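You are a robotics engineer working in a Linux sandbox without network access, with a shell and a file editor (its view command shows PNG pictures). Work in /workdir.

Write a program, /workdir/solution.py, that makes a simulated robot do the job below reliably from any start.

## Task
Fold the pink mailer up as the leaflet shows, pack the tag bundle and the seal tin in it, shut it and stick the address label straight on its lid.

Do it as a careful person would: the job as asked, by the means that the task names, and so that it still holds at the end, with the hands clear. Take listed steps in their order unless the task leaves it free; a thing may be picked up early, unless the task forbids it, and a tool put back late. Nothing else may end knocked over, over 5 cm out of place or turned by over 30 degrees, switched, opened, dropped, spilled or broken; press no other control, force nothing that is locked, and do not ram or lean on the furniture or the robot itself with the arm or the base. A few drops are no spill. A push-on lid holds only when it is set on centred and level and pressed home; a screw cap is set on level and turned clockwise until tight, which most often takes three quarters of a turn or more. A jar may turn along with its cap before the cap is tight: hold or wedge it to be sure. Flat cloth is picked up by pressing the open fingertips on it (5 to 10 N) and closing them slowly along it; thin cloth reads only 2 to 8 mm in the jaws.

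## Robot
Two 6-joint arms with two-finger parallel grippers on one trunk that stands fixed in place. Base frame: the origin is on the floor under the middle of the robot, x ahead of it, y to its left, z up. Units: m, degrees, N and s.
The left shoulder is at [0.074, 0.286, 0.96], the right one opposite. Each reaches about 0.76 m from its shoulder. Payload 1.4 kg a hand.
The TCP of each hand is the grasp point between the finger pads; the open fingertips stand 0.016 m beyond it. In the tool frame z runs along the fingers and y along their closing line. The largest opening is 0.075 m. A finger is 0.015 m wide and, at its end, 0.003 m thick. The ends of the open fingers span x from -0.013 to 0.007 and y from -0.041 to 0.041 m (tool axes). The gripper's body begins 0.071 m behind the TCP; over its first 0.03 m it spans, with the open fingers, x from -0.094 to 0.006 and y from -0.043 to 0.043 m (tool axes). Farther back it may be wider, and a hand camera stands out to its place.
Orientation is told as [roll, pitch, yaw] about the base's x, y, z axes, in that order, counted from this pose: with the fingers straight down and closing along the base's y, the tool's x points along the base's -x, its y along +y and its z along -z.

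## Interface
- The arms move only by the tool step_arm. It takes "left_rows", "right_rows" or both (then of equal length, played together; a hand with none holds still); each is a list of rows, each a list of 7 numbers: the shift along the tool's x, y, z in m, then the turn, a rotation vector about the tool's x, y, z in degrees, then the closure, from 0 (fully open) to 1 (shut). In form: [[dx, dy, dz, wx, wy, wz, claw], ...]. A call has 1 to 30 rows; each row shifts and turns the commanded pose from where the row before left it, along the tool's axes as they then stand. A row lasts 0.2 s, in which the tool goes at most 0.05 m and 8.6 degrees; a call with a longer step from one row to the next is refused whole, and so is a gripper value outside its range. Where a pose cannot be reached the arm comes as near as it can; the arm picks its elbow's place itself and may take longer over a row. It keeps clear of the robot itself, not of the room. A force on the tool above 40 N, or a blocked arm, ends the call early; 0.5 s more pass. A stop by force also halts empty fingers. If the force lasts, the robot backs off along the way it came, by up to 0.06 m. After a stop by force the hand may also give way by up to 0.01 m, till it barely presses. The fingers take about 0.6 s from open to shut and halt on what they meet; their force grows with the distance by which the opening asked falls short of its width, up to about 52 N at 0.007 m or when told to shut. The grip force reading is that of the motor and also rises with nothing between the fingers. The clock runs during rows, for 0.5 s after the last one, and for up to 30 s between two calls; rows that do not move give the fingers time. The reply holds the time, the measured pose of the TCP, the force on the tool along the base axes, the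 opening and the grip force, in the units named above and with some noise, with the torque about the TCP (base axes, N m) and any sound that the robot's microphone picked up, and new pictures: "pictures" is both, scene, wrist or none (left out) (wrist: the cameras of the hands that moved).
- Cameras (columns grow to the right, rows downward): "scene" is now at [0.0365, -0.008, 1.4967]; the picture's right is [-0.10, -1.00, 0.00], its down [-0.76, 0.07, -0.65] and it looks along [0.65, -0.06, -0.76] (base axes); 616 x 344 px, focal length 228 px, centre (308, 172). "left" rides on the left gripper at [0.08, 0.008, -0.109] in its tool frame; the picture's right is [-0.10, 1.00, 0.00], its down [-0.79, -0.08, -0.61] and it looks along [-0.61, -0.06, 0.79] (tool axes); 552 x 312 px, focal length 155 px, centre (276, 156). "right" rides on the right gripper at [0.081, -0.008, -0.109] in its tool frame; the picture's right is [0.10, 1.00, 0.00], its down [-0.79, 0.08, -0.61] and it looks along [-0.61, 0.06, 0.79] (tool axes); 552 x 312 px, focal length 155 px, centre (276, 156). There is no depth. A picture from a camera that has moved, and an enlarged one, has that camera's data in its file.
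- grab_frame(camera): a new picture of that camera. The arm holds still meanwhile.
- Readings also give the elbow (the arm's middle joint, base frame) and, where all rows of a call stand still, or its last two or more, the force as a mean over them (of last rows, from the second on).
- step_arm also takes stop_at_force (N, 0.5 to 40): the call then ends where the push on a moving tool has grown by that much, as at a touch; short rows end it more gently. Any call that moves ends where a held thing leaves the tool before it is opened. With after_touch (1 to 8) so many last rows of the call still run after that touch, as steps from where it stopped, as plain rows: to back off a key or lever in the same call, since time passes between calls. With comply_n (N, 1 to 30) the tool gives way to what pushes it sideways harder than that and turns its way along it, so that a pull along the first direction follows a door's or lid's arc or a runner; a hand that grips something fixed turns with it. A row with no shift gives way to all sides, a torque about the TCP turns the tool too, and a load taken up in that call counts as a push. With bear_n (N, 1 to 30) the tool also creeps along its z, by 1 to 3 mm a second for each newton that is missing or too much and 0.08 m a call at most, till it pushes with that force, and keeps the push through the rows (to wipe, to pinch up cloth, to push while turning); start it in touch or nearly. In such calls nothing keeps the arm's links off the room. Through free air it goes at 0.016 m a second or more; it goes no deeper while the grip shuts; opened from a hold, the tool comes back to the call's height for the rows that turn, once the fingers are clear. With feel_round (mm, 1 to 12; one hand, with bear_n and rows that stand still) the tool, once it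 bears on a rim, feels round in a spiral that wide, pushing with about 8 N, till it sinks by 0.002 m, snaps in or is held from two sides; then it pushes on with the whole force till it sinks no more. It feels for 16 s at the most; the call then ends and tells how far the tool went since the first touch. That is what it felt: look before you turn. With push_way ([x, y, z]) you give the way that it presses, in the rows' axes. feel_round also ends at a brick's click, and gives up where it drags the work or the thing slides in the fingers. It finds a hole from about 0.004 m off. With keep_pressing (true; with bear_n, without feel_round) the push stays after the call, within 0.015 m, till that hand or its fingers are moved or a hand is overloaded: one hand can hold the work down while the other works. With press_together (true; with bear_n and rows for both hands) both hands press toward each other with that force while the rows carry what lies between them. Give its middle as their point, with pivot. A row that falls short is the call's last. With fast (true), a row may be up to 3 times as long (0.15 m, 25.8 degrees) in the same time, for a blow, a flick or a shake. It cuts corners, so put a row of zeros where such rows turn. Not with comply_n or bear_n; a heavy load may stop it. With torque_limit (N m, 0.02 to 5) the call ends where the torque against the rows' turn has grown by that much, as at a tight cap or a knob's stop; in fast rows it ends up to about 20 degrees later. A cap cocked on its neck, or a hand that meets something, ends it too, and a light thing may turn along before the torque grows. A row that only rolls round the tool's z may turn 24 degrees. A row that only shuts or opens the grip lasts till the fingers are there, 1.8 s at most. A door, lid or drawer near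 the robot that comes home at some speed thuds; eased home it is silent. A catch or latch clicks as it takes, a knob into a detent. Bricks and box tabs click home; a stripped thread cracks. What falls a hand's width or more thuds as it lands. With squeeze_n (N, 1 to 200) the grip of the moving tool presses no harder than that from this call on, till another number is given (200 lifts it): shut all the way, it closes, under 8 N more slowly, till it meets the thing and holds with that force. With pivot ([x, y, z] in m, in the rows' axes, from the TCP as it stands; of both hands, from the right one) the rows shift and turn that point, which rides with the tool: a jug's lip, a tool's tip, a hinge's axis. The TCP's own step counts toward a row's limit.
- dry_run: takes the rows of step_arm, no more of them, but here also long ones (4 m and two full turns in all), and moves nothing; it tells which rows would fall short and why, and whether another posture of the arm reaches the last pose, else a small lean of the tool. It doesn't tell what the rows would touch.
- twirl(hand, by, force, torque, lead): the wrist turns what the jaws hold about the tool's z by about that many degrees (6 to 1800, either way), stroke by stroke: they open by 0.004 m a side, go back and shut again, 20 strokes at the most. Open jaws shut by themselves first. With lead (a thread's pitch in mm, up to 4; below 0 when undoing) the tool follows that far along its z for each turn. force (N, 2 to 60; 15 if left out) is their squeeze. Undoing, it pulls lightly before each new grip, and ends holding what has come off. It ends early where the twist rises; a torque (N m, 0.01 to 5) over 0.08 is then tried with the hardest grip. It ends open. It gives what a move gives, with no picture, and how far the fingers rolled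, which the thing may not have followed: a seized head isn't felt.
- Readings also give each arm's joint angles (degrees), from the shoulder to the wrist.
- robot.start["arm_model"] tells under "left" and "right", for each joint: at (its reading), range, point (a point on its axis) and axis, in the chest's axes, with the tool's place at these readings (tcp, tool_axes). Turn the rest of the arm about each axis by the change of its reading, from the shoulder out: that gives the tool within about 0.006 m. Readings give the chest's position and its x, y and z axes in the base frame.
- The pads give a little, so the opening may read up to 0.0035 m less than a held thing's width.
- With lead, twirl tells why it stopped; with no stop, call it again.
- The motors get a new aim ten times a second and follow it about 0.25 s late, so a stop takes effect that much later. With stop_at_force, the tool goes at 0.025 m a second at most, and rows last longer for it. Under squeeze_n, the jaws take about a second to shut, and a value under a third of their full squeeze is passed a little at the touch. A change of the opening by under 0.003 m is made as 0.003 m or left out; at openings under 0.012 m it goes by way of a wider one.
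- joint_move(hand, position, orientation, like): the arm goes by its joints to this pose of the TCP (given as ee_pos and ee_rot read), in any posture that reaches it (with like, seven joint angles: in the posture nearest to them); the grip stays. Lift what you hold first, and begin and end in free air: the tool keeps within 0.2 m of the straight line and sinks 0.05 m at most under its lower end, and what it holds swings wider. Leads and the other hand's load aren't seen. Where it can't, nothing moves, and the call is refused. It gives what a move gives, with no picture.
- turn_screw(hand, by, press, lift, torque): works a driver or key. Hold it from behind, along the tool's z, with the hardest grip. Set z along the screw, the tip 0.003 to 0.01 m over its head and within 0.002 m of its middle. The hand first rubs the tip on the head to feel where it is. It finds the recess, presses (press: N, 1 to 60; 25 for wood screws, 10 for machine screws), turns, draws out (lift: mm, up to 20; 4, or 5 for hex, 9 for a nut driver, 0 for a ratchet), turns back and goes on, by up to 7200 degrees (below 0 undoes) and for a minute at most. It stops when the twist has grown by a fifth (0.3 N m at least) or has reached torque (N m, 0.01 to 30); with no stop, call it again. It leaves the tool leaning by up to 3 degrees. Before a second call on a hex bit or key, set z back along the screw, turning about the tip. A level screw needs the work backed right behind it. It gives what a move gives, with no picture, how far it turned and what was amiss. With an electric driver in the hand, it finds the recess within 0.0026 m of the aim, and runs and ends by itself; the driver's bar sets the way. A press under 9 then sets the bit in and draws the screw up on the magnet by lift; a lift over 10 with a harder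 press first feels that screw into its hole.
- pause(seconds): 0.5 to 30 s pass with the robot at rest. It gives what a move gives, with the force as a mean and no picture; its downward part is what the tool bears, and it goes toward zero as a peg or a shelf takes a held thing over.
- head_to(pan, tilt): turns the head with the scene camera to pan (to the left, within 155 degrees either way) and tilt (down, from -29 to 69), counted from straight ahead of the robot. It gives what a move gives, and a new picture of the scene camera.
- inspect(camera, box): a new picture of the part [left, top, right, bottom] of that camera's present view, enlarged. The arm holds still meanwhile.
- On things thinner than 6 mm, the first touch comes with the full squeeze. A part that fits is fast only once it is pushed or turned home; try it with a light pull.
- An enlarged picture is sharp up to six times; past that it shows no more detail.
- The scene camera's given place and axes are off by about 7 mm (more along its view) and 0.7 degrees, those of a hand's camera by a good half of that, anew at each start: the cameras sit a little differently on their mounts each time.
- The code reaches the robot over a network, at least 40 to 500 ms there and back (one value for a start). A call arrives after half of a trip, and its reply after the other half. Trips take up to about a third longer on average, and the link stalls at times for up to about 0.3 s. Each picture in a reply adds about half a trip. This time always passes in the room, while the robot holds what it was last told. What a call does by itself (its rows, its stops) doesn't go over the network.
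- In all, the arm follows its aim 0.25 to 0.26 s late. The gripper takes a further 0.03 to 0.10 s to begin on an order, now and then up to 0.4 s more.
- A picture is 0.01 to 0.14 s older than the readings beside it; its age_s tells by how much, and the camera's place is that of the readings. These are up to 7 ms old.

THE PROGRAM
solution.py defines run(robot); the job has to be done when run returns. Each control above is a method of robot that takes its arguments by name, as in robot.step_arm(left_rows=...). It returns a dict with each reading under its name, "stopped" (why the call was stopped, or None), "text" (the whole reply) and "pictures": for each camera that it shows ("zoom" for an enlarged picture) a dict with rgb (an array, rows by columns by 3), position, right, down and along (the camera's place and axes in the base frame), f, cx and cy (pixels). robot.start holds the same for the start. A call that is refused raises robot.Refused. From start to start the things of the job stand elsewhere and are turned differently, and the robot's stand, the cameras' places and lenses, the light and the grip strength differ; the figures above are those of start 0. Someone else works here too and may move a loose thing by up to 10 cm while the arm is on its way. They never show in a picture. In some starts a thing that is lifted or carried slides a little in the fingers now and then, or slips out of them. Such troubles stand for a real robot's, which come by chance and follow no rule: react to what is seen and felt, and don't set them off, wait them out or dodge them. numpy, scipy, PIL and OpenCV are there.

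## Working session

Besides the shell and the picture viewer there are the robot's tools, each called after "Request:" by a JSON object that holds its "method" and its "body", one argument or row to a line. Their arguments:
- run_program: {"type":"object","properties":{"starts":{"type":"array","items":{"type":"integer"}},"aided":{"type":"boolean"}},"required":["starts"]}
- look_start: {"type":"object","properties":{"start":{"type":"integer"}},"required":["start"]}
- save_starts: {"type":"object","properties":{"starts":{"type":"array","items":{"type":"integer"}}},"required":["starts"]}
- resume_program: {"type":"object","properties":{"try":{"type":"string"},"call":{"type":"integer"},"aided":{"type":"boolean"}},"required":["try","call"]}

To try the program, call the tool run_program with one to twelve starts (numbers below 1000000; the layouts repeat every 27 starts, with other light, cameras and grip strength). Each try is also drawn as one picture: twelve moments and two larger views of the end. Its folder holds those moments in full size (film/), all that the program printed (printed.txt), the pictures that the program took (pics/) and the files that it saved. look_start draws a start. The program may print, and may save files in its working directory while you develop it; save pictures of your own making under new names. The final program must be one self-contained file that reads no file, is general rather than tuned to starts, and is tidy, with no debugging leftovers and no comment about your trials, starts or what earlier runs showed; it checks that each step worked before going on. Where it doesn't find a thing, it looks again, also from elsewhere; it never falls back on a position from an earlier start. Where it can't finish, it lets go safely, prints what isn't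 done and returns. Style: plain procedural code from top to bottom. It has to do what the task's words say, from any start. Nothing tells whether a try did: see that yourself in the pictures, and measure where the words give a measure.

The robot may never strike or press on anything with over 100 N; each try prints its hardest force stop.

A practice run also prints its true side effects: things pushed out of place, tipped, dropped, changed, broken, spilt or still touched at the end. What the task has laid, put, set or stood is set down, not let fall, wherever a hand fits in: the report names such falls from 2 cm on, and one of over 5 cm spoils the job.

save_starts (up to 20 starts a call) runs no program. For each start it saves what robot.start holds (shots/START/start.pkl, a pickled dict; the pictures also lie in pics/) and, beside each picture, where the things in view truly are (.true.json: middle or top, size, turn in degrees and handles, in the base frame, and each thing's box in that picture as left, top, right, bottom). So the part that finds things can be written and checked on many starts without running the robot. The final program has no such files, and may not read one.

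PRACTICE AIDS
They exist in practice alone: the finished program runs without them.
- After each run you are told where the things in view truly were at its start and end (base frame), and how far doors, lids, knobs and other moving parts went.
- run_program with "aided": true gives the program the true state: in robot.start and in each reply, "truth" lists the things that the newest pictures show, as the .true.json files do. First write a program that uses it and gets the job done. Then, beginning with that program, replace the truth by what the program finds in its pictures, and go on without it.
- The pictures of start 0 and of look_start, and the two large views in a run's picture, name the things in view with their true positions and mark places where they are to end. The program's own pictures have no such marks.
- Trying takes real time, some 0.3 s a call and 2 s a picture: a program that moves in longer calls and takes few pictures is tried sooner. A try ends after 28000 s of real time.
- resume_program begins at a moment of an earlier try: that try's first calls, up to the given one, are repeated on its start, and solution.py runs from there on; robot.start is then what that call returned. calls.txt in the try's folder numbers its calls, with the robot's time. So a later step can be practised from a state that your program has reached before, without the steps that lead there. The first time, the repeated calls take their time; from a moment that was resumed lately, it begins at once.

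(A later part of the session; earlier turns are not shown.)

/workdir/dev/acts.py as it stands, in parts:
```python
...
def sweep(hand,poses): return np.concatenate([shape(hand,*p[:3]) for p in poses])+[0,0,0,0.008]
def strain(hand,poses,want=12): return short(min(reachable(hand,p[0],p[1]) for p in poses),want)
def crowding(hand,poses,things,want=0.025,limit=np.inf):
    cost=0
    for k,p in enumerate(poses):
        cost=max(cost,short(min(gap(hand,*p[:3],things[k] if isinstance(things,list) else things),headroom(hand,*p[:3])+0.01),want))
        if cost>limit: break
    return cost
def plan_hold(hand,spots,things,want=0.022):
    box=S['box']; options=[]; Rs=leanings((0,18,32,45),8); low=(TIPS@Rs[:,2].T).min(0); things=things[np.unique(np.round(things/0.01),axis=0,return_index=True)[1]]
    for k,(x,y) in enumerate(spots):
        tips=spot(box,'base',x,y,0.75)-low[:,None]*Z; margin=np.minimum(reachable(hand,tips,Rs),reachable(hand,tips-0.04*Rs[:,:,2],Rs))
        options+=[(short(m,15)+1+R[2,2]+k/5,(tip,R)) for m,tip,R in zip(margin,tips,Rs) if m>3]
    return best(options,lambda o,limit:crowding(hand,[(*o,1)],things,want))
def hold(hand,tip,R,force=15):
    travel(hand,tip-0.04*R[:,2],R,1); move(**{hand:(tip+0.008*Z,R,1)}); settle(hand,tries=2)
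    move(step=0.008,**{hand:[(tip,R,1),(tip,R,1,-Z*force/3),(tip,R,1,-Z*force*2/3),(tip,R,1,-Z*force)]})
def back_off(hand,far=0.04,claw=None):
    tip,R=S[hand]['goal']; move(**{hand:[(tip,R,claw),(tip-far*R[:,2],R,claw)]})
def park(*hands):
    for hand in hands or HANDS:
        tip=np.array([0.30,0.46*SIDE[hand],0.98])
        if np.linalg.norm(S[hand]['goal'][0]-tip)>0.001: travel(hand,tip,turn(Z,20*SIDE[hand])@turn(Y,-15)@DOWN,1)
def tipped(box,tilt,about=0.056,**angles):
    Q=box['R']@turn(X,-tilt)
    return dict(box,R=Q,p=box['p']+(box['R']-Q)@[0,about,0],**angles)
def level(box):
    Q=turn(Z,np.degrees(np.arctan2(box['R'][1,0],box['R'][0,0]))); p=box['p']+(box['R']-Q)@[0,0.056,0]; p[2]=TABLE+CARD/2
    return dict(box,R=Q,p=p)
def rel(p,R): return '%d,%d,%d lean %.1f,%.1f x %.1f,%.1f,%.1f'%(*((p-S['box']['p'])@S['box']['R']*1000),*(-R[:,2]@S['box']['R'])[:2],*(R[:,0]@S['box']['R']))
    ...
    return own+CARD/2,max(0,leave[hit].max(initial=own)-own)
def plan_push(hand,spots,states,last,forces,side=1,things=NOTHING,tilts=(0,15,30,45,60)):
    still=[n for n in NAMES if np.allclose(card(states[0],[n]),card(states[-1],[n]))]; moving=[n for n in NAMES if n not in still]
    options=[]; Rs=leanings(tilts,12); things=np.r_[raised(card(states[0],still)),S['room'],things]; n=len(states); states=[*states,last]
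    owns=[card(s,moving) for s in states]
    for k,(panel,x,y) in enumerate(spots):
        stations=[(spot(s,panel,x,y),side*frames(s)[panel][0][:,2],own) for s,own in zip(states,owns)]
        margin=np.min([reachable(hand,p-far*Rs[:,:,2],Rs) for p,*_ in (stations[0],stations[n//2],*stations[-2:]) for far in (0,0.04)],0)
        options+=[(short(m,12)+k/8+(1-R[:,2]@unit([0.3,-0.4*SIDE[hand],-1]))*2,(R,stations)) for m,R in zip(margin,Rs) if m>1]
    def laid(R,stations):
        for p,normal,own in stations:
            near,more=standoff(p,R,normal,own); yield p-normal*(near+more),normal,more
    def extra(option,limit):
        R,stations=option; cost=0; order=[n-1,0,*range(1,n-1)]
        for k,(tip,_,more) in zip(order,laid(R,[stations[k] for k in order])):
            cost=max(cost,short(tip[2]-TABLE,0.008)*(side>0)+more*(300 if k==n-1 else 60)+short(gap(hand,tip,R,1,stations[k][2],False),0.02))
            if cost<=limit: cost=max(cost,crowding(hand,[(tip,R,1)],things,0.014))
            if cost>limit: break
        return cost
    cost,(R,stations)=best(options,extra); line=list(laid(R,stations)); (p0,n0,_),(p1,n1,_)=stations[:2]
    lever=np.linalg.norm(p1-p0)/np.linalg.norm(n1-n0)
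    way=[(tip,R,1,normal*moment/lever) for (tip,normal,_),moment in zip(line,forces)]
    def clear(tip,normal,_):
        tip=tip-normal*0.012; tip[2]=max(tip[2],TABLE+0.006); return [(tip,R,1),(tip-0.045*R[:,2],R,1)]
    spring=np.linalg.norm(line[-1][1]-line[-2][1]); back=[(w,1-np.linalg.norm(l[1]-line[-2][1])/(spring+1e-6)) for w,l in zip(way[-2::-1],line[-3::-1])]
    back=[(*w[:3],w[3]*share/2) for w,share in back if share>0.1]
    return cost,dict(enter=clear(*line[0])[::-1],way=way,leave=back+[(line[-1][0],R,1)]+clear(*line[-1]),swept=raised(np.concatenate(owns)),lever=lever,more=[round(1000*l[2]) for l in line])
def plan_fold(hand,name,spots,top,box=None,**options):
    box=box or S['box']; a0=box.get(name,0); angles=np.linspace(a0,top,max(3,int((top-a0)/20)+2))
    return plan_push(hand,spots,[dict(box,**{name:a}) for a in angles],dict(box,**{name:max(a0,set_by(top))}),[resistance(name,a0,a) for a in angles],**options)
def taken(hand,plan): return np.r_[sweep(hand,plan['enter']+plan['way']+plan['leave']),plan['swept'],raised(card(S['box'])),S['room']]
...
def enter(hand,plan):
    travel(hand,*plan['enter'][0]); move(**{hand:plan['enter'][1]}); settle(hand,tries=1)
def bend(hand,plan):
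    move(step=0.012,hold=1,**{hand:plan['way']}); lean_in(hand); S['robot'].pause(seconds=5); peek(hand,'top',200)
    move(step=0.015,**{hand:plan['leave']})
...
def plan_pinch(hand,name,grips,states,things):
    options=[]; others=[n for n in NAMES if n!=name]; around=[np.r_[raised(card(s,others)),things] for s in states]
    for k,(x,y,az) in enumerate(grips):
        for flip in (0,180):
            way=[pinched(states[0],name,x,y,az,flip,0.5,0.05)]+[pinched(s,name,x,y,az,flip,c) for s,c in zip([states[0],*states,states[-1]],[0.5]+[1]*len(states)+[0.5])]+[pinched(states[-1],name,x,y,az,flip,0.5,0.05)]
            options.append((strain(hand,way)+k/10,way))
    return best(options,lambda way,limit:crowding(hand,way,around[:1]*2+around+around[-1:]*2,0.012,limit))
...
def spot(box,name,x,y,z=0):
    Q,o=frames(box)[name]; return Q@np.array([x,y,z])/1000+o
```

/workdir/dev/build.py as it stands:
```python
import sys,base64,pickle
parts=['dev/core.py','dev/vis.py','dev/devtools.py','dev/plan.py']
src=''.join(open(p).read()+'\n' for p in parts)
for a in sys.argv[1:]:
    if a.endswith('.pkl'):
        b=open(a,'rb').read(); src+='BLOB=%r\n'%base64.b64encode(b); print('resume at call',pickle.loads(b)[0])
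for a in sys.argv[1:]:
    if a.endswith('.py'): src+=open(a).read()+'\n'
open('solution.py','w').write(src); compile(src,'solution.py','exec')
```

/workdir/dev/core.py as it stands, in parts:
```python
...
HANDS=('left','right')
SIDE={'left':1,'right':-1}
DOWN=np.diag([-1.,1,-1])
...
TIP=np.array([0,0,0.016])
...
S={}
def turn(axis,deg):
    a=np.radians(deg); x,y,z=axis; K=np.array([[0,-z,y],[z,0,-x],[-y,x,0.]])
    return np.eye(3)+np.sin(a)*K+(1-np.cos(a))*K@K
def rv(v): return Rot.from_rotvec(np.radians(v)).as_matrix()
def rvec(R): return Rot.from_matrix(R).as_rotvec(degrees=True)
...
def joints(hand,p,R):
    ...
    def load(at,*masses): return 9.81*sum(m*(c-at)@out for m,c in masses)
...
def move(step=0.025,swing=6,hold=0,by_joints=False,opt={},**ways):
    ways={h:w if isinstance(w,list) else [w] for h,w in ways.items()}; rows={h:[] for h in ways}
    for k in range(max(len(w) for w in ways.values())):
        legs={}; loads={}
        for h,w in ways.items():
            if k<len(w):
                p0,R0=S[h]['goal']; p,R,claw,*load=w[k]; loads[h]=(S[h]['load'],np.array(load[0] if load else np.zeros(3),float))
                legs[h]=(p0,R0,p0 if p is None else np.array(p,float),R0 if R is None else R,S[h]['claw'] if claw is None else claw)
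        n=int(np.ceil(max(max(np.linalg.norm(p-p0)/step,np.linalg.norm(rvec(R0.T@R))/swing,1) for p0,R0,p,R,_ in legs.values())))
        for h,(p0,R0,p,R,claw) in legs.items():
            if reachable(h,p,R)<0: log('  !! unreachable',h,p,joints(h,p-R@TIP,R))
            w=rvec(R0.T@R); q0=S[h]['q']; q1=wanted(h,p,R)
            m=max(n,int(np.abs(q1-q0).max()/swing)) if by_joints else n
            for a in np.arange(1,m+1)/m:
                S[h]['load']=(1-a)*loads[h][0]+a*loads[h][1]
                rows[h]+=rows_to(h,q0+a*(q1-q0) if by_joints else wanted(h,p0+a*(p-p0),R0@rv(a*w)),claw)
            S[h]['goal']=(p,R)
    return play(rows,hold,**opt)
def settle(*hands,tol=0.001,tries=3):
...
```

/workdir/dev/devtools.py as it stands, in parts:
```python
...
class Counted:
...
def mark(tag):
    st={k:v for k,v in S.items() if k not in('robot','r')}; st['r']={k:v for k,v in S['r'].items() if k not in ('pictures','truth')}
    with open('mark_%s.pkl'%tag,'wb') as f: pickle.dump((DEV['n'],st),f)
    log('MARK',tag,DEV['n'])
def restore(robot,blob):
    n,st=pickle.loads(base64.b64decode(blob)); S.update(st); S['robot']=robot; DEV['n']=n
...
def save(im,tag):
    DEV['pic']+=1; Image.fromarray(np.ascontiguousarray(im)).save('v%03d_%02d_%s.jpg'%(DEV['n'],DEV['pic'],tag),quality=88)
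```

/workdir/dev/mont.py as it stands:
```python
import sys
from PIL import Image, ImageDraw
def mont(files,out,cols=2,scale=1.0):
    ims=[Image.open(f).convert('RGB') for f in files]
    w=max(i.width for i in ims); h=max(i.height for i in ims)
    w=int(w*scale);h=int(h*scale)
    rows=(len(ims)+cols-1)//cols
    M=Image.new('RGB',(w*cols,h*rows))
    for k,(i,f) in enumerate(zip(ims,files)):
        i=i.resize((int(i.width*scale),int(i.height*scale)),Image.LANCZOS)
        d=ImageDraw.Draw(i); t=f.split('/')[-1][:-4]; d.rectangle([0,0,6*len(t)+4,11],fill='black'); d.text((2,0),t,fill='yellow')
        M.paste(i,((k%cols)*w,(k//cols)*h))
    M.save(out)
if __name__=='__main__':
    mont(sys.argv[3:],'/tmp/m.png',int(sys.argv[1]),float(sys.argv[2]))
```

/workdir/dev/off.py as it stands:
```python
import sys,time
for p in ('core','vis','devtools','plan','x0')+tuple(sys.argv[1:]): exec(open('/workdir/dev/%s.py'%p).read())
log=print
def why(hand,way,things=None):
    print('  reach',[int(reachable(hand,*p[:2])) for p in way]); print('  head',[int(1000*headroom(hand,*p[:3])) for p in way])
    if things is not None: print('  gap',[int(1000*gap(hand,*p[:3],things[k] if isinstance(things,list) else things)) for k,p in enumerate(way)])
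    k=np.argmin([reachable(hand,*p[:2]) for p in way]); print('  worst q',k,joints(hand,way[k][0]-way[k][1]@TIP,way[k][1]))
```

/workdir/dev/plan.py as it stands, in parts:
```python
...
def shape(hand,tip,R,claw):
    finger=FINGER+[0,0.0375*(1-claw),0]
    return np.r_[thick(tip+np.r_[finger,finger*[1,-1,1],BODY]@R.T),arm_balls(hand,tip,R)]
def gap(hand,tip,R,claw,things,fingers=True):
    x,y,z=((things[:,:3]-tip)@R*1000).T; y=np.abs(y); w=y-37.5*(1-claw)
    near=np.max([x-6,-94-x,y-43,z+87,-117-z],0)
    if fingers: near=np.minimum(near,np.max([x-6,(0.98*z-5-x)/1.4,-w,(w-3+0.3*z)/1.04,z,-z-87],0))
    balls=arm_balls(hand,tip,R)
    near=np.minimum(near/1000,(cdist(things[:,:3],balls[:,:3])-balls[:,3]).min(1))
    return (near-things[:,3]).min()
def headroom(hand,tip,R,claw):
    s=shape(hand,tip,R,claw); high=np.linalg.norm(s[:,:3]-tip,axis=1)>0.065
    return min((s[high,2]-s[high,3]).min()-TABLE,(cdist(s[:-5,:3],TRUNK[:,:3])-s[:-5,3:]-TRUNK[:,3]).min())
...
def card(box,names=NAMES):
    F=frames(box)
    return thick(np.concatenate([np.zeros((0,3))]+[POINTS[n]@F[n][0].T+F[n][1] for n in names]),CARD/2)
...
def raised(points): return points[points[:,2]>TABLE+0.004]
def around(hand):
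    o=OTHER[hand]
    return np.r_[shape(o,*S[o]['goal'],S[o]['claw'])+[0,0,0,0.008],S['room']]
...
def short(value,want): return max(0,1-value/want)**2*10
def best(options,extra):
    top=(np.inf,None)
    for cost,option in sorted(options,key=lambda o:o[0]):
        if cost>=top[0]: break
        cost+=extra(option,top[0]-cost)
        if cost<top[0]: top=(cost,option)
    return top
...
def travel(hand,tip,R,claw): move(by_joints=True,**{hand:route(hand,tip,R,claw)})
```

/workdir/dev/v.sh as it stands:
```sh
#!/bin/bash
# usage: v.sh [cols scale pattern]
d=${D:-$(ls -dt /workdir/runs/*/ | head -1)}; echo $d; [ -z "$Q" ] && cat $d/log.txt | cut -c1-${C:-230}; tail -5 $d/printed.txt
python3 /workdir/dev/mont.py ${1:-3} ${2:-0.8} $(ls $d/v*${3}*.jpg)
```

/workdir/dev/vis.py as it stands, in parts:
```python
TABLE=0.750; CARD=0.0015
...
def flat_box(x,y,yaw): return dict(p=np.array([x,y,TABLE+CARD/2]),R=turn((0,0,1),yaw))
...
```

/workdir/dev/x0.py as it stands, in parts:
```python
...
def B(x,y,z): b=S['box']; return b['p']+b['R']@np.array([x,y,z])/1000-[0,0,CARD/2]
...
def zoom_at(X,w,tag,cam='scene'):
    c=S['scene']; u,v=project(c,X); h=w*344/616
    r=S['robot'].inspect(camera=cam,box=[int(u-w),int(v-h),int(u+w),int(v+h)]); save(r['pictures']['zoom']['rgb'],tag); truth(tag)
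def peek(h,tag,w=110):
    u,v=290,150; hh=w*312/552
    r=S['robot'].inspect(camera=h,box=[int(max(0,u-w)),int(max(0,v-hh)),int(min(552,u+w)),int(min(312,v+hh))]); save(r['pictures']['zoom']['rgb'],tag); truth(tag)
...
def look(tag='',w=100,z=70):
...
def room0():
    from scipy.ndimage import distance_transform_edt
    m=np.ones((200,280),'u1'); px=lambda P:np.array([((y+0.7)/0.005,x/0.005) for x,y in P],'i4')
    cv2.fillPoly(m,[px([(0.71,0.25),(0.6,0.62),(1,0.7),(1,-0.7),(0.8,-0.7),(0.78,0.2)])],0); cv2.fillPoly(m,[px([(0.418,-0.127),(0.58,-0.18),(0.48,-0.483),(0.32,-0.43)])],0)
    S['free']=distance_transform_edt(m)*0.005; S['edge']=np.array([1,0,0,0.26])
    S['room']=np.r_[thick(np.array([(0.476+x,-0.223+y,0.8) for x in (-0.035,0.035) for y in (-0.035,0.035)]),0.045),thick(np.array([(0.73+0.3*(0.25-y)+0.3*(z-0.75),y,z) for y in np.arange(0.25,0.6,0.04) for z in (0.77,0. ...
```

```bash
cd /workdir; cat > dev/e26.py <<'E'
def plan_seesaw(inside):
    flat=dict(S['box']); up=tipped(flat,-21,-inside)
    c,plan=plan_fold('left','back',[('lid',x,y) for y in (165,145) for x in (-85,-70)],112,dict(flat,back=36))
    c2,o=plan_hold('right',[(x,-103) for x in (35,-35)],np.r_[sweep('left',plan['enter']+plan['way'][:1]),raised(card(up)),S['room']])
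    c3,o3=plan_hold('right',[(50,-25),(70,-25),(70,-40)],taken('left',plan))
    log(c,plan['more'],rel(*plan['way'][0][:2]),'press',c2,rel(*o),'hold',c3,rel(*o3))
    return flat,up,plan,o,o3
def between(a,b,share):
    return dict(a,p=a['p']+share*(b['p']-a['p']),R=a['R']@rv(share*rvec(a['R'].T@b['R'])))
def plan_shove(home):
    box=S['box']; states=[between(box,home,s) for s in np.linspace(0,1,4)]; options=[]; y=56+4/np.tan(np.radians(box['back']))-1
    for hand in HANDS:
        for lean in (0,15):
            R=turn(X,lean)@turn(Z,90)@DOWN
            def at(s,y,z): return spot(s,'base',0,y-6,z),s['R']@R,0
            way=[at(box,y-12,50),at(box,y-12,4)]+[at(s,y,4) for s in states]+[at(states[-1],y-10,4),at(states[-1],y-15,50)]
            options.append((strain(hand,way)+lean/50,(hand,way)))
    c,(hand,way)=best(options,lambda o,limit:crowding(o[0],o[1],S['room'])); log('shove',hand,c); return hand,way,states[-1]
def plan_tip():
    flat=dict(S['box']); top=flat['back']-8; states=[tipped(flat,t,back=top if t else flat['back']) for t in np.linspace(0,top,5)]
    c,plan=plan_push('left',[('lid',x,y) for y in (190,160) for x in (-40,0)],states,states[-1],[0,0.03,0.03,0.03,0.3],-1)
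    log('tip',c,plan['more'],rel(*plan['way'][0][:2])); return plan,states[-1]
def plan_handle():
    now=dict(S['box']); t0=now['back']; flat=level(now)
    states=[tipped(flat,t,front=f) for t,f in ((t0,15),(t0,80-t0),(t0*0.66,85-t0*0.66),(t0*0.33,90-t0*0.33),(0,90))]
    c,way=plan_pinch('right','front',[(x,-88,az) for az in (0,20,35) for x in (40,55)],states,around('left')[:0]); log('pinch',c,rel(*way[1][:2])); return c,way,states
def run(robot):
    robot=Counted(robot); restore(robot,BLOB); box=S['box']
    flat,up,plan,(tip,R),o3=plan_seesaw(box['p'][0]-0.243)
    travel('right',tip+0.03*Z,R,1); move(right=(tip+0.006*Z,R,1)); settle('right',tries=2)
    move(step=0.003,hold=2,right=(tip-0.011*Z,R,1,-1.5*Z))
    box.update(up); enter('left',plan); zoom_at(B(0,30,40),110,'under')
    move(step=0.004,right=(tip+0.02*Z,R,1)); box.update(tipped(flat,-16,-0.07)); zoom_at(B(0,30,40),110,'rest')
    travel('right',o3[0]+0.04*Z,o3[1],1); box.update(flat,back=36); hold('right',*o3); bend('left',plan); box['back']=60; back_off('right'); park(); look('free')
    hand,way,state=plan_shove(flat_box(0.39,0.13,-80)); travel(hand,*way[0]); move(step=0.012,**{hand:way[1:]}); box.update(state); park(); look('shoved'); mark('b')
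    plan,state=plan_tip(); enter('left',plan); move(step=0.015,left=plan['way']); box.update(state); look('tipped'); c,way,states=plan_handle(); assert c<10
    travel('right',*way[0]); move(right=way[1]); move(hold=2,right=way[2]); peek('right','pinch',200); move(right=way[3]); back_off('left',0.06); park('left')
    move(step=0.012,hold=15,right=way[4:7]); peek('right','down',200); move(hold=2,right=way[7]); move(right=way[8]); box.update(states[-1],front=50); park(); look('home'); mark('c')
E
cat > /tmp/t.py <<'E'
exec(open('/workdir/dev/off.py').read()); exec(open('/workdir/dev/acts.py').read()); exec(open('/workdir/dev/e26.py').read())
room0(); S['room']=S['room'][:4]
for h in HANDS: S[h]=dict(goal=(np.array([0.30,0.46*SIDE[h],0.98]),DOWN),claw=1)
for e in (0.16,0.243,0.325):
    S['box']=flat_box(e+0.068,0.13,-92); t=time.time(); flat,up,plan,o,o3=plan_seesaw(0.068); S['box']['back']=58
    S['box']=plan_shove(flat_box(0.39,0.13,-80))[2]; plan,state=plan_tip(); S['box']=state; c,way,states=plan_handle(); print(time.time()-t)
E
python3 /tmp/t.py; python3 dev/build.py dev/x0.py dev/acts.py dev/e26.py runs/039_start0/mark_a.pkl
```

```text
2.2796629877072707 [30, 18, 10, 7, 0, 15] -84,165,34 lean -0.9,-0.0 x 0.3,-0.9,0.4 press 0.04894348370484636 34,-103,1 lean -0.0,0.3 x 1.0,0.0,0.0 hold 5.243522175863416 50,-25,2 lean -0.2,-0.2 x 1.0,0.0,0.2
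shove left 0.0
tip 0.008087789093460085 [0, 0, 0, 0, 0, 0] -40,122,116 lean -0.4,-0.3 x -0.1,-0.9,-0.4
pinch 0.1 55,-86,8 lean -0.0,-1.0 x 1.0,-0.0,-0.0
1.4281284809112549
2.2796629877072707 [30, 18, 10, 7, 0, 15] -84,165,34 lean -0.9,-0.0 x 0.3,-0.9,0.4 press 0.0 34,-103,0 lean 0.0,0.0 x 0.0,-1.0,0.0 hold 0.15195190384357393 50,-24,3 lean -0.2,-0.5 x 1.0,-0.0,0.2
shove left 0.0
tip 0.008087789093460085 [0, 0, 0, 0, 0, 0] -40,122,116 lean -0.4,-0.3 x -0.1,-0.9,-0.4
pinch 0.1 55,-86,8 lean -0.0,-1.0 x 1.0,-0.0,-0.0
0.8899376392364502
4.922355976400412 [52, 43, 30, 21, 15, 42] -84,178,17 lean -0.8,-0.4 x 0.5,-0.9,0.1 press 0.0 34,-103,0 lean 0.0,0.0 x 0.0,-1.0,0.0 hold 0.15195190384357393 50,-24,2 lean 0.0,-0.5 x 1.0,0.0,0.0
shove left 0.0
tip 0.008087789093460085 [0, 0, 0, 0, 0, 0] -40,122,116 lean -0.4,-0.3 x -0.1,-0.9,-0.4
pinch 0.1 55,-86,8 lean -0.0,-1.0 x 1.0,-0.0,-0.0
0.7695729732513428
resume at call 18
```

Request:
{"method": "resume_program", "body": {
  "try": "runs/039_start0",
  "call": 18,
  "aided": true
}}

```text
start 0: the program crashed; ended at 56 s after 7 calls; force stops 1, the hardest at 40 N; side effects: swap box front is still touched; picture: runs/040_start0/film.png
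truly, at the start (base frame, m): pink mailer middle [0.428, 0.124, 0.751], turned -103.0 degrees; tag bundle middle [0.436, -0.348, 0.768], turned -18.0 degrees; pink mailer inside top [0.432, 0.123, 0.752], turned -103.0 degrees; seal tin middle [0.412, -0.421, 0.767], turned -18.0 degrees; address label middle [0.464, -0.262, 0.834], turned -18.0 degrees; pink mailer right front ear middle [0.322, 0.038, 0.751], turned to -0.0 degrees (shut 90.0, open 0.0); pink mailer front wall middle [0.345, 0.143, 0.751], turned to 0.0 degrees (shut 90.0, open 0.0); pink mailer right outer wall middle [0.401, 0.012, 0.751], turned to -0.0 degrees (shut 90.0, open 0.0); pink mailer right wall top middle [0.394, -0.019, 0.751], turned to 0.0 degrees (shut 90.0, open 0.0); pink mailer right inner wall middle [0.387, -0.049, 0.751], turned to 0.0 degrees (shut 90.0, open 0.0); pink mailer right back ear middle [0.484, -0.001, 0.751], turned to 0.0 degrees (shut 90.0, open 0.0); pink mailer left front ear middle [0.371, 0.248, 0.751], turned to -0.0 degrees (shut 90.0, open 0.0); pink mailer back wall middle [0.511, 0.104, 0.751], turned to -0.0 degrees (shut 90.0, open 0.0); pink mailer left outer wall middle [0.454, 0.236, 0.751], turned to -0.0 degrees (shut 90.0, open 0.0); pink mailer left wall top middle [0.461, 0.266, 0.751], turned to 0.0 degrees (shut 90.0, open 0.0); label feeder middle [0.476, -0.223, 0.796], turned -18.0 degrees
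truly, at the end (base frame, m): pink mailer middle [0.309, 0.137, 0.78], turned -93.0 degrees; tag bundle middle [0.436, -0.348, 0.768], turned -18.0 degrees; pink mailer inside top [0.313, 0.137, 0.783], turned -93.0 degrees; seal tin middle [0.412, -0.421, 0.767], turned -18.0 degrees; address label middle [0.464, -0.262, 0.834], turned -18.0 degrees; pink mailer front wall middle [0.233, 0.142, 0.745], turned to -4.3 degrees (shut 90.0, open 0.0); pink mailer left lid wing middle [0.472, 0.227, 0.847], turned to 0.0 degrees (shut 90.0, open 0.0); pink mailer right front ear middle [0.228, 0.034, 0.744], turned to 0.0 degrees (shut 90.0, open 0.0); pink mailer left back ear middle [0.392, 0.24, 0.814], turned to 0.2 degrees (shut 90.0, open 0.0); pink mailer right outer wall middle [0.303, 0.022, 0.779], turned to -0.0 degrees (shut 90.0, open 0.0); pink mailer lid middle [0.465, 0.128, 0.845], turned to 0.0 degrees (shut 90.0, open 0.0); pink mailer right wall top middle [0.301, -0.009, 0.778], turned to 0.0 degrees (shut 90.0, open 0.0); pink mailer left front ear middle [0.24, 0.25, 0.747], turned to 0.0 degrees (shut 90.0, open 0.0); pink mailer back wall middle [0.388, 0.132, 0.813], turned to -0.8 degrees (shut 90.0, open 0.0); pink mailer tuck flap middle [0.54, 0.123, 0.875], turned to -0.1 degrees (shut 90.0, open 0.0); pink mailer right inner wall middle [0.3, -0.04, 0.778], turned to 0.0 degrees (shut 90.0, open 0.0)
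truly, parts that move: pink mailer right front ear turns from 90 (shut) to 0 (open) degrees: -0 at the start, -0 to -0 on the way, 0 at the end; pink mailer front wall turns from 90 (shut) to 0 (open) degrees: 0 at the start, -4.3 to 0 on the way, -4.3 at the end; pink mailer right outer wall turns from 90 (shut) to 0 (open) degrees: -0 at the start, -0 to -0 on the way, -0 at the end; pink mailer right wall top turns from 90 (shut) to 0 (open) degrees: 0 at the start, 0 to 0 on the way, 0 at the end; pink mailer right inner wall turns from 90 (shut) to 0 (open) degrees: 0 at the start, 0 to 0 on the way, 0 at the end; pink mailer right back ear turns from 90 (shut) to 0 (open) degrees: 0 at the start, 0 to 0 on the way, 0 at the end; pink mailer left front ear turns from 90 (shut) to 0 (open) degrees: -0 at the start, -0 to -0 on the way, 0 at the end; pink mailer back wall turns from 90 (shut) to 0 (open) degrees: -0 at the start, -0.8 to -0 on the way, -0.8 at the end
Traceback (most recent call last):
  File "solution.py", line 552, in run
    box.update(up); enter('left',plan); zoom_at(B(0,30,40),110,'under')
                    ~~~~~^^^^^^^^^^^^^
  File "solution.py", line 495, in enter
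    travel(hand,*plan['enter'][0]); move(**{hand:plan['enter'][1]}); settle(hand,tries=1)
                                    ~~~~^^^^^^^^^^^^^^^^^^^^^^^^^^^
  File "solution.py", line 99, in move
    return play(rows,hold,**opt)
  File "solution.py", line 80, in play
    if r['stopped'] or 'out of reach' in r['text']: raise RuntimeError('stop %s %s'%(r['stopped'],[l for l in r['text'].split('\n') if 'reach' in l]))
                                                    ^^^^^^^^^^^^^^^^^^^^^^^^^^^^^^^^^^^^^^^^^^^^^^^^^^^^^^^^^^^^^^^^^^^^^^^^^^^^^^^^^^^^^^^^^^^^^^^^^^
RuntimeError: stop stopped in row 2 (left hand): the force on the tool passed its limit at 40 N (the readings are from after the stop); the commanded pose is now the measured one []
```

```bash
cd /workdir; C=200 dev/v.sh 3 0.8
```

```text
/workdir/runs/040_start0/
[18] 2.4944782904402536 [31, 19, 11, 8, 1, 15] -84,166,33 lean -0.9,-0.0 x 0.3,-0.9,0.4 press 0.0 34,-102,0 lean 0.0,0.0 x 0.1,-1.0,0.0 hold 0.15195190384357393 49,-24,3 lean -0.2,-0.5 x 1.0,-0.0,0.2
    return play(rows,hold,**opt)
  File "solution.py", line 80, in play
    if r['stopped'] or 'out of reach' in r['text']: raise RuntimeError('stop %s %s'%(r['stopped'],[l for l in r['text'].split('\n') if 'reach' in l]))
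                                                    ^^^^^^^^^^^^^^^^^^^^^^^^^^^^^^^^^^^^^^^^^^^^^^^^^^^^^^^^^^^^^^^^^^^^^^^^^^^^^^^^^^^^^^^^^^^^^^^^^^
RuntimeError: stop stopped in row 2 (left hand): the force on the tool passed its limit at 40 N (the readings are from after the stop); the commanded pose is now the measured one []ls: cannot access '/workdir/runs/040_start0//v**.jpg': No such file or directory
Traceback (most recent call last):
  File "/workdir/dev/mont.py", line 15, in <module>
    mont(sys.argv[3:],'/tmp/m.png',int(sys.argv[1]),float(sys.argv[2]))
    ~~~~^^^^^^^^^^^^^^^^^^^^^^^^^^^^^^^^^^^^^^^^^^^^^^^^^^^^^^^^^^^^^^^
  File "/workdir/dev/mont.py", line 5, in mont
    w=max(i.width for i in ims); h=max(i.height for i in ims)
ValueError: max() iterable argument is empty
```

View /tmp/m.png

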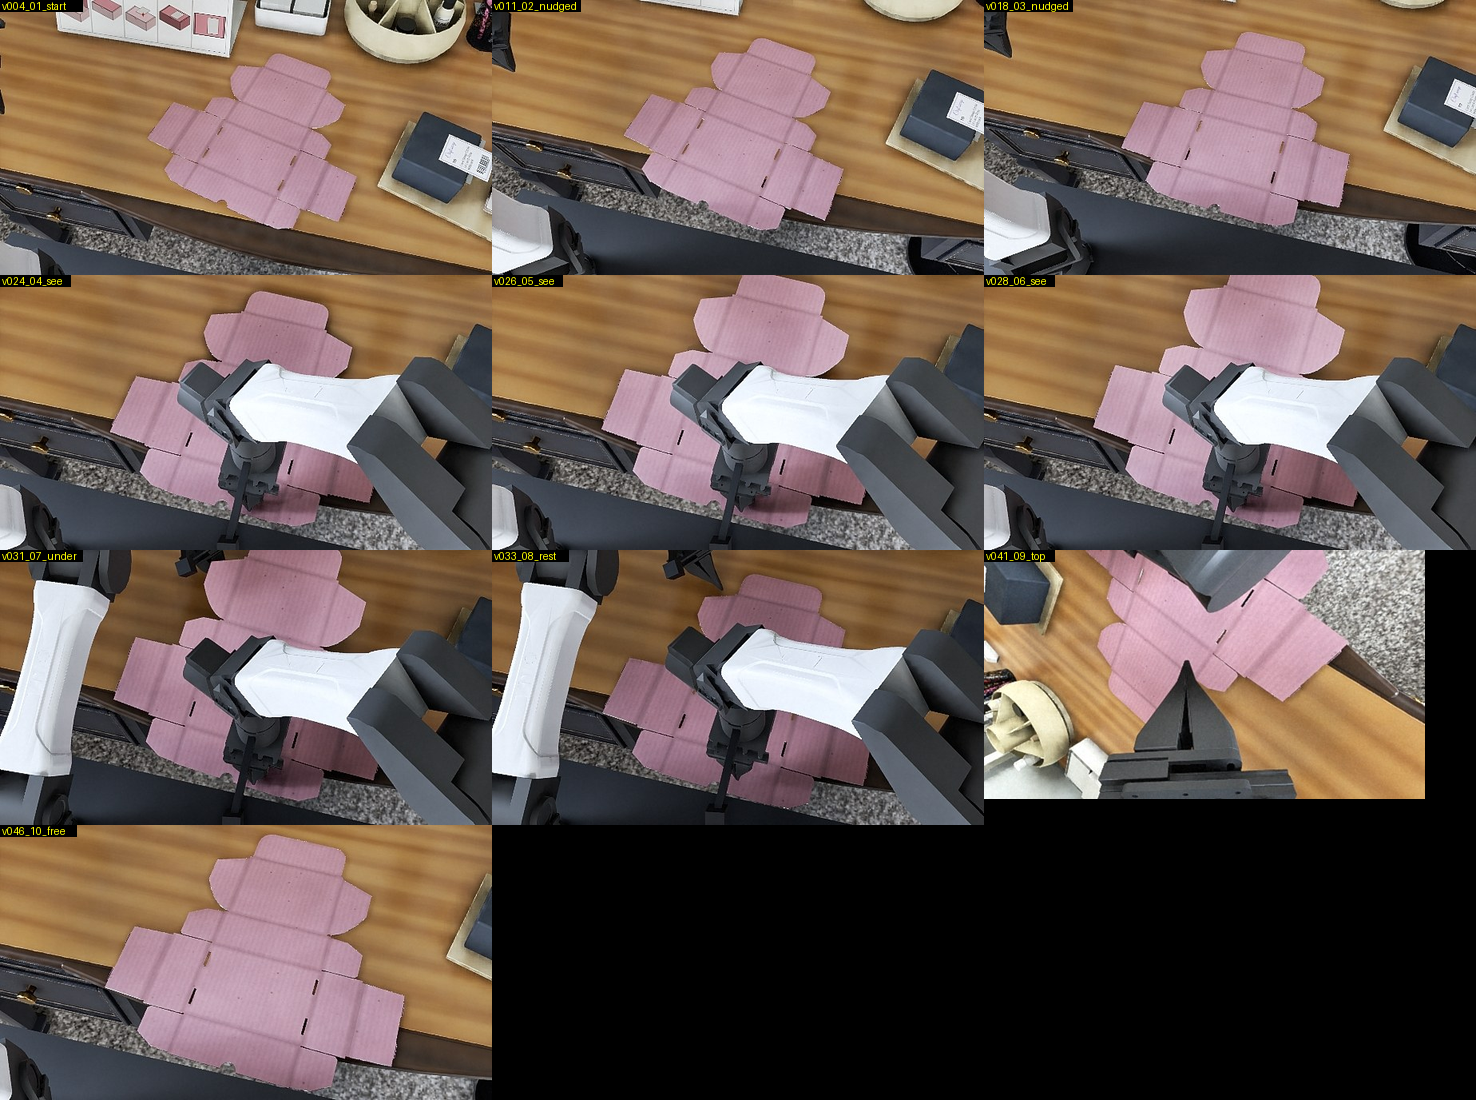

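```bash
cd /workdir; sed -i 's#^python3 /workdir/dev/mont.py#rm -f /tmp/m.png; python3 /workdir/dev/mont.py#' dev/v.sh; python3 -c "
from PIL import Image
im=Image.open('runs/040_start0/film.png'); im.crop((0,620,1280,1000)).save('/tmp/m.png')"; ls runs/040_start0/film
cat > /tmp/t.py <<'E'
exec(open('/workdir/dev/off.py').read()); exec(open('/workdir/dev/acts.py').read()); exec(open('/workdir/dev/e26.py').read())
S.update(pickle.load(open('/workdir/runs/039_start0/mark_a.pkl','rb'))[1])
flat,up,plan,o,o3=plan_seesaw(0.073)
for p in plan['enter']:
    s=shape('left',*p[:3]); k=np.argsort(s[:,2]-s[:,3])
    print(p[0],p[1].round(2),joints('left',p[0]-p[1]@TIP,p[1])[0]); print([(int(i),round(float(s[i,2]-s[i,3]-TABLE),3)) for i in k[:16]])
    print(s[-13:])
E
python3 /tmp/t.py
```

```text
00_0s.png
01_6s.png
02_13s.png
03_13s.png
04_19s.png
05_26s.png
06_32s.png
07_39s.png
08_46s.png
09_46s.png
10_51s.png
11_56s.png
2.4944782904402536 [31, 19, 11, 8, 1, 15] -84,166,33 lean -0.9,-0.0 x 0.3,-0.9,0.4 press 0.0 34,-102,0 lean 0.0,0.0 x 0.1,-1.0,0.0 hold 0.15195190384357393 49,-24,3 lean -0.2,-0.5 x 1.0,-0.0,0.2
[0.4934 0.2518 0.7973] [[-0.87 -0.5  -0.  ]
 [-0.25  0.43 -0.87]
 [ 0.43 -0.75 -0.5 ]] [ 14.354   77.0962 -44.4703  80.6126 -57.0336  -2.8965]
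[(52, 0.018), (14, 0.03), (46, 0.033), (53, 0.033), (11, 0.034), (8, 0.038), (5, 0.041), (2, 0.043), (1, 0.045), (4, 0.046), (40, 0.047), (17, 0.047), (7, 0.048), (47, 0.048), (0, 0.048), (10, 0.049)]
[[0.5315 0.3754 0.8433 0.033 ]
 [0.5315 0.4014 0.8583 0.036 ]
 [0.4198 0.3457 0.9007 0.025 ]
 [0.4501 0.3692 0.894  0.016 ]
 [0.4804 0.3823 0.8813 0.018 ]
 [0.5316 0.4207 0.8694 0.04  ]
 [0.5717 0.4309 0.8516 0.04  ]
 [0.5599 0.4279 0.9374 0.04  ]
 [0.5137 0.4161 0.9537 0.04  ]
 [0.4674 0.4043 0.97   0.04  ]
 [0.4212 0.3924 0.9863 0.04  ]
 [0.3749 0.3806 1.0026 0.04  ]
 [0.3287 0.3688 1.019  0.04  ]]
[0.4934 0.2128 0.7748] [[-0.87 -0.5  -0.  ]
 [-0.25  0.43 -0.87]
 [ 0.43 -0.75 -0.5 ]] [  9.83    74.3766 -33.9411  66.0377 -58.5736 -10.8868]
[(52, -0.005), (14, 0.008), (46, 0.01), (53, 0.01), (11, 0.011), (8, 0.015), (5, 0.018), (2, 0.02), (1, 0.023), (4, 0.024), (40, 0.024), (17, 0.025), (7, 0.025), (47, 0.025), (0, 0.025), (10, 0.027)]
[[0.5315 0.3364 0.8208 0.033 ]
 [0.5315 0.3624 0.8358 0.036 ]
 [0.4198 0.3067 0.8782 0.025 ]
 [0.4501 0.3302 0.8715 0.016 ]
 [0.4804 0.3433 0.8588 0.018 ]
 [0.5316 0.3817 0.8469 0.04  ]
 [0.5741 0.3891 0.8341 0.04  ]
 [0.5523 0.3853 0.9179 0.04  ]
 [0.5079 0.3776 0.9405 0.04  ]
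 [0.4635 0.3699 0.9632 0.04  ]
 [0.4191 0.3622 0.9858 0.04  ]
 [0.3746 0.3545 1.0085 0.04  ]
 [0.3302 0.3468 1.0311 0.04  ]]
```

View /tmp/m.png

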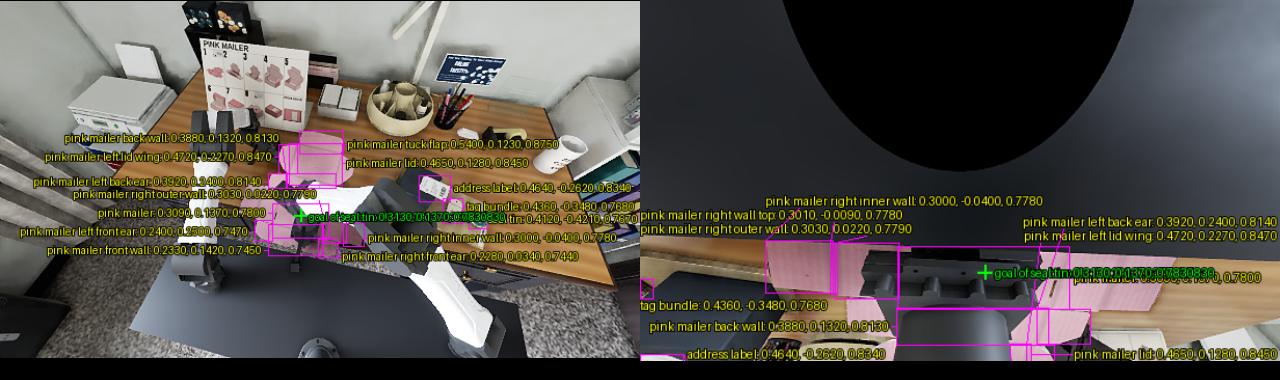

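```bash
cd /workdir; python3 - <<'E'
s=open('dev/acts.py').read()
s=s.replace("cost=max(cost,short(min(gap(hand,*p[:3],things[k] if isinstance(things,list) else things),headroom(hand,*p[:3])+0.01),want))",
"cost=max(cost,short(gap(hand,*p[:3],things[k] if isinstance(things,list) else things),want),3*short(headroom(hand,*p[:3]),0.02))")
s=s.replace("""        R,stations=option; cost=0; order=[n-1,0,*range(1,n-1)]
        for k,(tip,_,more) in zip(order,laid(R,[stations[k] for k in order])):
""","""        R,stations=option; cost=0; order=[n-1,0,*range(1,n-1),n]
        for k,(tip,normal,more) in zip(order,laid(R,[stations[k] for k in order])):
            if k in (0,n): tip=clear(tip,normal)
""")
s=s.replace("""    def clear(tip,normal,_):
        tip=tip-normal*0.012; tip[2]=max(tip[2],TABLE+0.006); return [(tip,R,1),(tip-0.045*R[:,2],R,1)]
""","""    def away(tip,normal,_): return [(clear(tip,normal)-far*R[:,2],R,1) for far in (0,0.045)]
""")
s=s.replace("enter=clear(*line[0])[::-1]","enter=away(*line[0])[::-1]").replace("+clear(*line[-1]),swept","+away(*line[-1]),swept")
s=s.replace("def plan_push(","def clear(tip,normal): return np.maximum(tip-0.012*normal,[-1,-1,TABLE+0.008])\ndef plan_push(")
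open('dev/acts.py','w').write(s)
s=open('dev/core.py').read()
s=s.replace("            w=rvec(R0.T@R); q0=S[h]['q']","            if headroom(h,p,R,claw)<0.004: log('  !! headroom',h,headroom(h,p,R,claw))\n            w=rvec(R0.T@R); q0=S[h]['q']")
open('dev/core.py','w').write(s)
E
cat > /tmp/t.py <<'E'
exec(open('/workdir/dev/off.py').read()); exec(open('/workdir/dev/acts.py').read()); exec(open('/workdir/dev/e26.py').read())
room0(); S['room']=S['room'][:4]
for h in HANDS: S[h]=dict(goal=(np.array([0.30,0.46*SIDE[h],0.98]),DOWN),claw=1)
for e in (0.16,0.243,0.325):
    S['box']=flat_box(e+0.068,0.13,-92); t=time.time(); flat,up,plan,o,o3=plan_seesaw(0.068); why('left',plan['enter']+plan['way'])
E
python3 /tmp/t.py; python3 dev/build.py dev/x0.py dev/acts.py dev/e26.py runs/039_start0/mark_a.pkl
```

```text
2.881262676391496 [28, 13, 4, 0, 0, 11] -85,164,36 lean -0.7,0.2 x 0.3,-0.8,0.6 press 0.15195190384357393 34,-103,4 lean 0.4,0.4 x 0.9,-0.0,-0.4 hold 14.828212593058606 70,-40,5 lean 0.6,0.3 x 0.4,0.6,-0.7
  reach [8, 19, 19, 18, 19, 22, 26]
  head [49, 17, 27, 68, 92, 100, 75]
  worst q 0 (array([  9.0902,  60.8155, -21.322 ,  78.1538, -37.0366, -11.4866]), np.float64(0.5747598189541385))
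3.008141917351331 [37, 27, 12, 1, 0, 24] -84,169,29 lean -0.9,-0.0 x 0.0,-1.0,0.0 press 0.0 34,-103,0 lean 0.0,0.0 x 0.0,-1.0,0.0 hold 0.15195190384357393 50,-24,3 lean -0.2,-0.5 x 1.0,-0.0,0.2
  reach [8, 23, 24, 23, 25, 27, 29]
  head [49, 26, 36, 76, 106, 116, 98]
  worst q 0 (array([ 12.5527,  73.6252, -41.098 ,  78.1011, -57.7067,  24.0043]), np.float64(0.8177359289221233))
10.159244805037721 [60, 52, 40, 21, 8, 53] -85,182,11 lean -0.8,-0.4 x 0.2,-0.9,-0.3 press 0.0 34,-103,0 lean 0.0,0.0 x 0.0,-1.0,0.0 hold 0.15195190384357393 50,-24,2 lean 0.0,-0.5 x 1.0,0.0,0.0
  reach [28, 30, 30, 30, 29, 29, 28]
  head [37, 15, 19, 64, 99, 118, 114]
  worst q 0 (array([ 11.2922,  63.3823, -20.7265,  28.7382, -58.1583,   0.8819]), np.float64(0.5662239718016624))
resume at call 18
```

Request:
{"method": "resume_program", "body": {
  "try": "runs/039_start0",
  "call": 18,
  "aided": true
}}

```text
start 0: the program crashed; ended at 126 s after 36 calls; force stops 0; side effects: swap box lid is still touched; picture: runs/041_start0/film.png
truly, at the start (base frame, m): pink mailer middle [0.428, 0.124, 0.751], turned -103.0 degrees; tag bundle middle [0.436, -0.348, 0.768], turned -18.0 degrees; pink mailer inside top [0.432, 0.123, 0.752], turned -103.0 degrees; seal tin middle [0.412, -0.421, 0.767], turned -18.0 degrees; address label middle [0.464, -0.262, 0.834], turned -18.0 degrees; pink mailer right front ear middle [0.322, 0.038, 0.751], turned to -0.0 degrees (shut 90.0, open 0.0); pink mailer front wall middle [0.345, 0.143, 0.751], turned to 0.0 degrees (shut 90.0, open 0.0); pink mailer right outer wall middle [0.401, 0.012, 0.751], turned to -0.0 degrees (shut 90.0, open 0.0); pink mailer right wall top middle [0.394, -0.019, 0.751], turned to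 0.0 degrees (shut 90.0, open 0.0); pink mailer right inner wall middle [0.387, -0.049, 0.751], turned to 0.0 degrees (shut 90.0, open 0.0); pink mailer right back ear middle [0.484, -0.001, 0.751], turned to 0.0 degrees (shut 90.0, open 0.0); pink mailer left front ear middle [0.371, 0.248, 0.751], turned to -0.0 degrees (shut 90.0, open 0.0); pink mailer back wall middle [0.511, 0.104, 0.751], turned to -0.0 degrees (shut 90.0, open 0.0); pink mailer left outer wall middle [0.454, 0.236, 0.751], turned to -0.0 degrees (shut 90.0, open 0.0); pink mailer left wall top middle [0.461, 0.266, 0.751], turned to 0.0 degrees (shut 90.0, open 0.0); label feeder middle [0.476, -0.223, 0.796], turned -18.0 degrees
truly, at the end (base frame, m): pink mailer middle [0.367, 0.128, 0.794], turned -87.0 degrees; pink mailer inside top [0.371, 0.128, 0.792], turned -87.0 degrees; seal tin middle [0.412, -0.421, 0.767], turned -18.0 degrees; address label middle [0.464, -0.262, 0.834], turned -18.0 degrees; pink mailer lid middle [0.516, 0.134, 0.751], turned to 0.1 degrees (shut 90.0, open 0.0); pink mailer left lid wing middle [0.513, 0.233, 0.757], turned to 16.5 degrees (shut 90.0, open 0.0); pink mailer right front ear middle [0.32, 0.018, 0.86], turned to 1.3 degrees (shut 90.0, open 0.0); pink mailer back wall middle [0.432, 0.131, 0.751], turned to 50.7 degrees (shut 90.0, open 0.0); pink mailer left back ear middle [0.425, 0.239, 0.751], turned to 0.2 degrees (shut 90.0, open 0.0); pink mailer tuck flap middle [0.596, 0.138, 0.751], turned to 0.1 degrees (shut 90.0, open 0.0); pink mailer right wall top middle [0.374, -0.018, 0.795], turned to 0.1 degrees (shut 90.0, open 0.0); pink mailer right outer wall middle [0.373, 0.013, 0.795], turned to 0.5 degrees (shut 90.0, open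 0.0); pink mailer right inner wall middle [0.376, -0.049, 0.795], turned to 0.0 degrees (shut 90.0, open 0.0); pink mailer right lid wing middle [0.522, 0.035, 0.751], turned to 0.2 degrees (shut 90.0, open 0.0); pink mailer front wall middle [0.314, 0.126, 0.86], turned to 1.3 degrees (shut 90.0, open 0.0); pink mailer left outer wall middle [0.363, 0.243, 0.795], turned to 0.5 degrees (shut 90.0, open 0.0)
truly, parts that move: pink mailer right front ear turns from 90 (shut) to 0 (open) degrees: -0 at the start, -0 to 2.2 on the way, 1.3 at the end; pink mailer front wall turns from 90 (shut) to 0 (open) degrees: 0 at the start, -4.5 to 2.3 on the way, 1.3 at the end; pink mailer right outer wall turns from 90 (shut) to 0 (open) degrees: -0 at the start, -0 to 0.7 on the way, 0.5 at the end; pink mailer right wall top turns from 90 (shut) to 0 (open) degrees: 0 at the start, 0 to 0.1 on the way, 0.1 at the end; pink mailer right inner wall turns from 90 (shut) to 0 (open) degrees: 0 at the start, 0 to 0 on the way, 0 at the end; pink mailer right back ear turns from 90 (shut) to 0 (open) degrees: 0 at the start, 0 to 0 on the way, 0 at the end; pink mailer left front ear turns from 90 (shut) to 0 (open) degrees: -0 at the start, -0 to -0 on the way, 0 at the end; pink mailer back wall turns from 90 (shut) to 0 (open) degrees: -0 at the start, -1 to 107.7 on the way, 50.7 at the end
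Traceback (most recent call last):
  File "solution.py", line 559, in run
    travel('right',*way[0]); move(right=way[1]); move(hold=2,right=way[2]); peek('right','pinch',200); move(right=way[3]); back_off('left',0.06); park('left')
    ~~~~~~^^^^^^^^^^^^^^^^^
  File "solution.py", line 327, in travel
    def travel(hand,tip,R,claw): move(by_joints=True,**{hand:route(hand,tip,R,claw)})
                                 ~~~~^^^^^^^^^^^^^^^^^^^^^^^^^^^^^^^^^^^^^^^^^^^^^^^^
  File "solution.py", line 100, in move
    return play(rows,hold,**opt)
  File "solution.py", line 80, in play
    if r['stopped'] or 'out of reach' in r['text']: raise RuntimeError('stop %s %s'%(r['stopped'],[l for l in r['text'].split('\n') if 'reach' in l]))
                                                    ^^^^^^^^^^^^^^^^^^^^^^^^^^^^^^^^^^^^^^^^^^^^^^^^^^^^^^^^^^^^^^^^^^^^^^^^^^^^^^^^^^^^^^^^^^^^^^^^^^
RuntimeError: stop None ['right hand out of reach, approached as far as the arm can: row 3 (row 3: the arm would meet the other arm; short by 0.023 m and 6.0 degrees)']
```

```bash
cd /workdir; C=200 dev/v.sh 3 0.8
```

```text
/workdir/runs/041_start0/
[18] 3.55526008890669 [38, 27, 13, 1, 0, 24] -85,170,28 lean -0.9,-0.0 x 0.1,-1.0,0.0 press 0.0 34,-102,0 lean 0.0,0.0 x 0.1,-1.0,0.0 hold 0.15195190384357393 49,-24,3 lean -0.2,-0.5 x 1.0,-0.0,0.2
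[18]   !! headroom right -0.003962991827685513
[27]    T under 309 138 779 -92 t22 | front -4 back -1
[29]    T rest 310 139 774 -91 t15 | front -1 wingL 1 fearR 2
[36]   lean in 1.5 + 0.0 N
[38]    T top 317 131 751 -95 t0 | front 1 back 108 lid 6 wingL 22 fearR 1 outerR 1
[43]    T free 316 131 751 -95 t0 | front 1 lid 1 wingL 17
[43] shove left 0.0
[47]    T shoved 367 128 794 -87 t51 | front 1 back 51 wingL 16
[47] MARK b 47
[47] tip 69.96283942779456 [0, 0, 0, 0, 0, 0] -39,119,82 lean -0.0,-0.9 x -0.1,-0.4,-0.9
[50]   !! headroom left 0.0035650140869905034
[50]   !! headroom left -0.010458635764969637
[52]    T tipped 367 128 794 -87 t51 | back 51 wingL 16
[52] pinch 0.0 40,-87,7 lean -0.0,-1.0 x 1.0,-0.0,-0.0
    return play(rows,hold,**opt)
  File "solution.py", line 80, in play
    if r['stopped'] or 'out of reach' in r['text']: raise RuntimeError('stop %s %s'%(r['stopped'],[l for l in r['text'].split('\n') if 'reach' in l]))
                                                    ^^^^^^^^^^^^^^^^^^^^^^^^^^^^^^^^^^^^^^^^^^^^^^^^^^^^^^^^^^^^^^^^^^^^^^^^^^^^^^^^^^^^^^^^^^^^^^^^^^
RuntimeError: stop None ['right hand out of reach, approached as far as the arm can: row 3 (row 3: the arm would meet the other arm; short by 0.023 m and 6.0 degrees)']
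```

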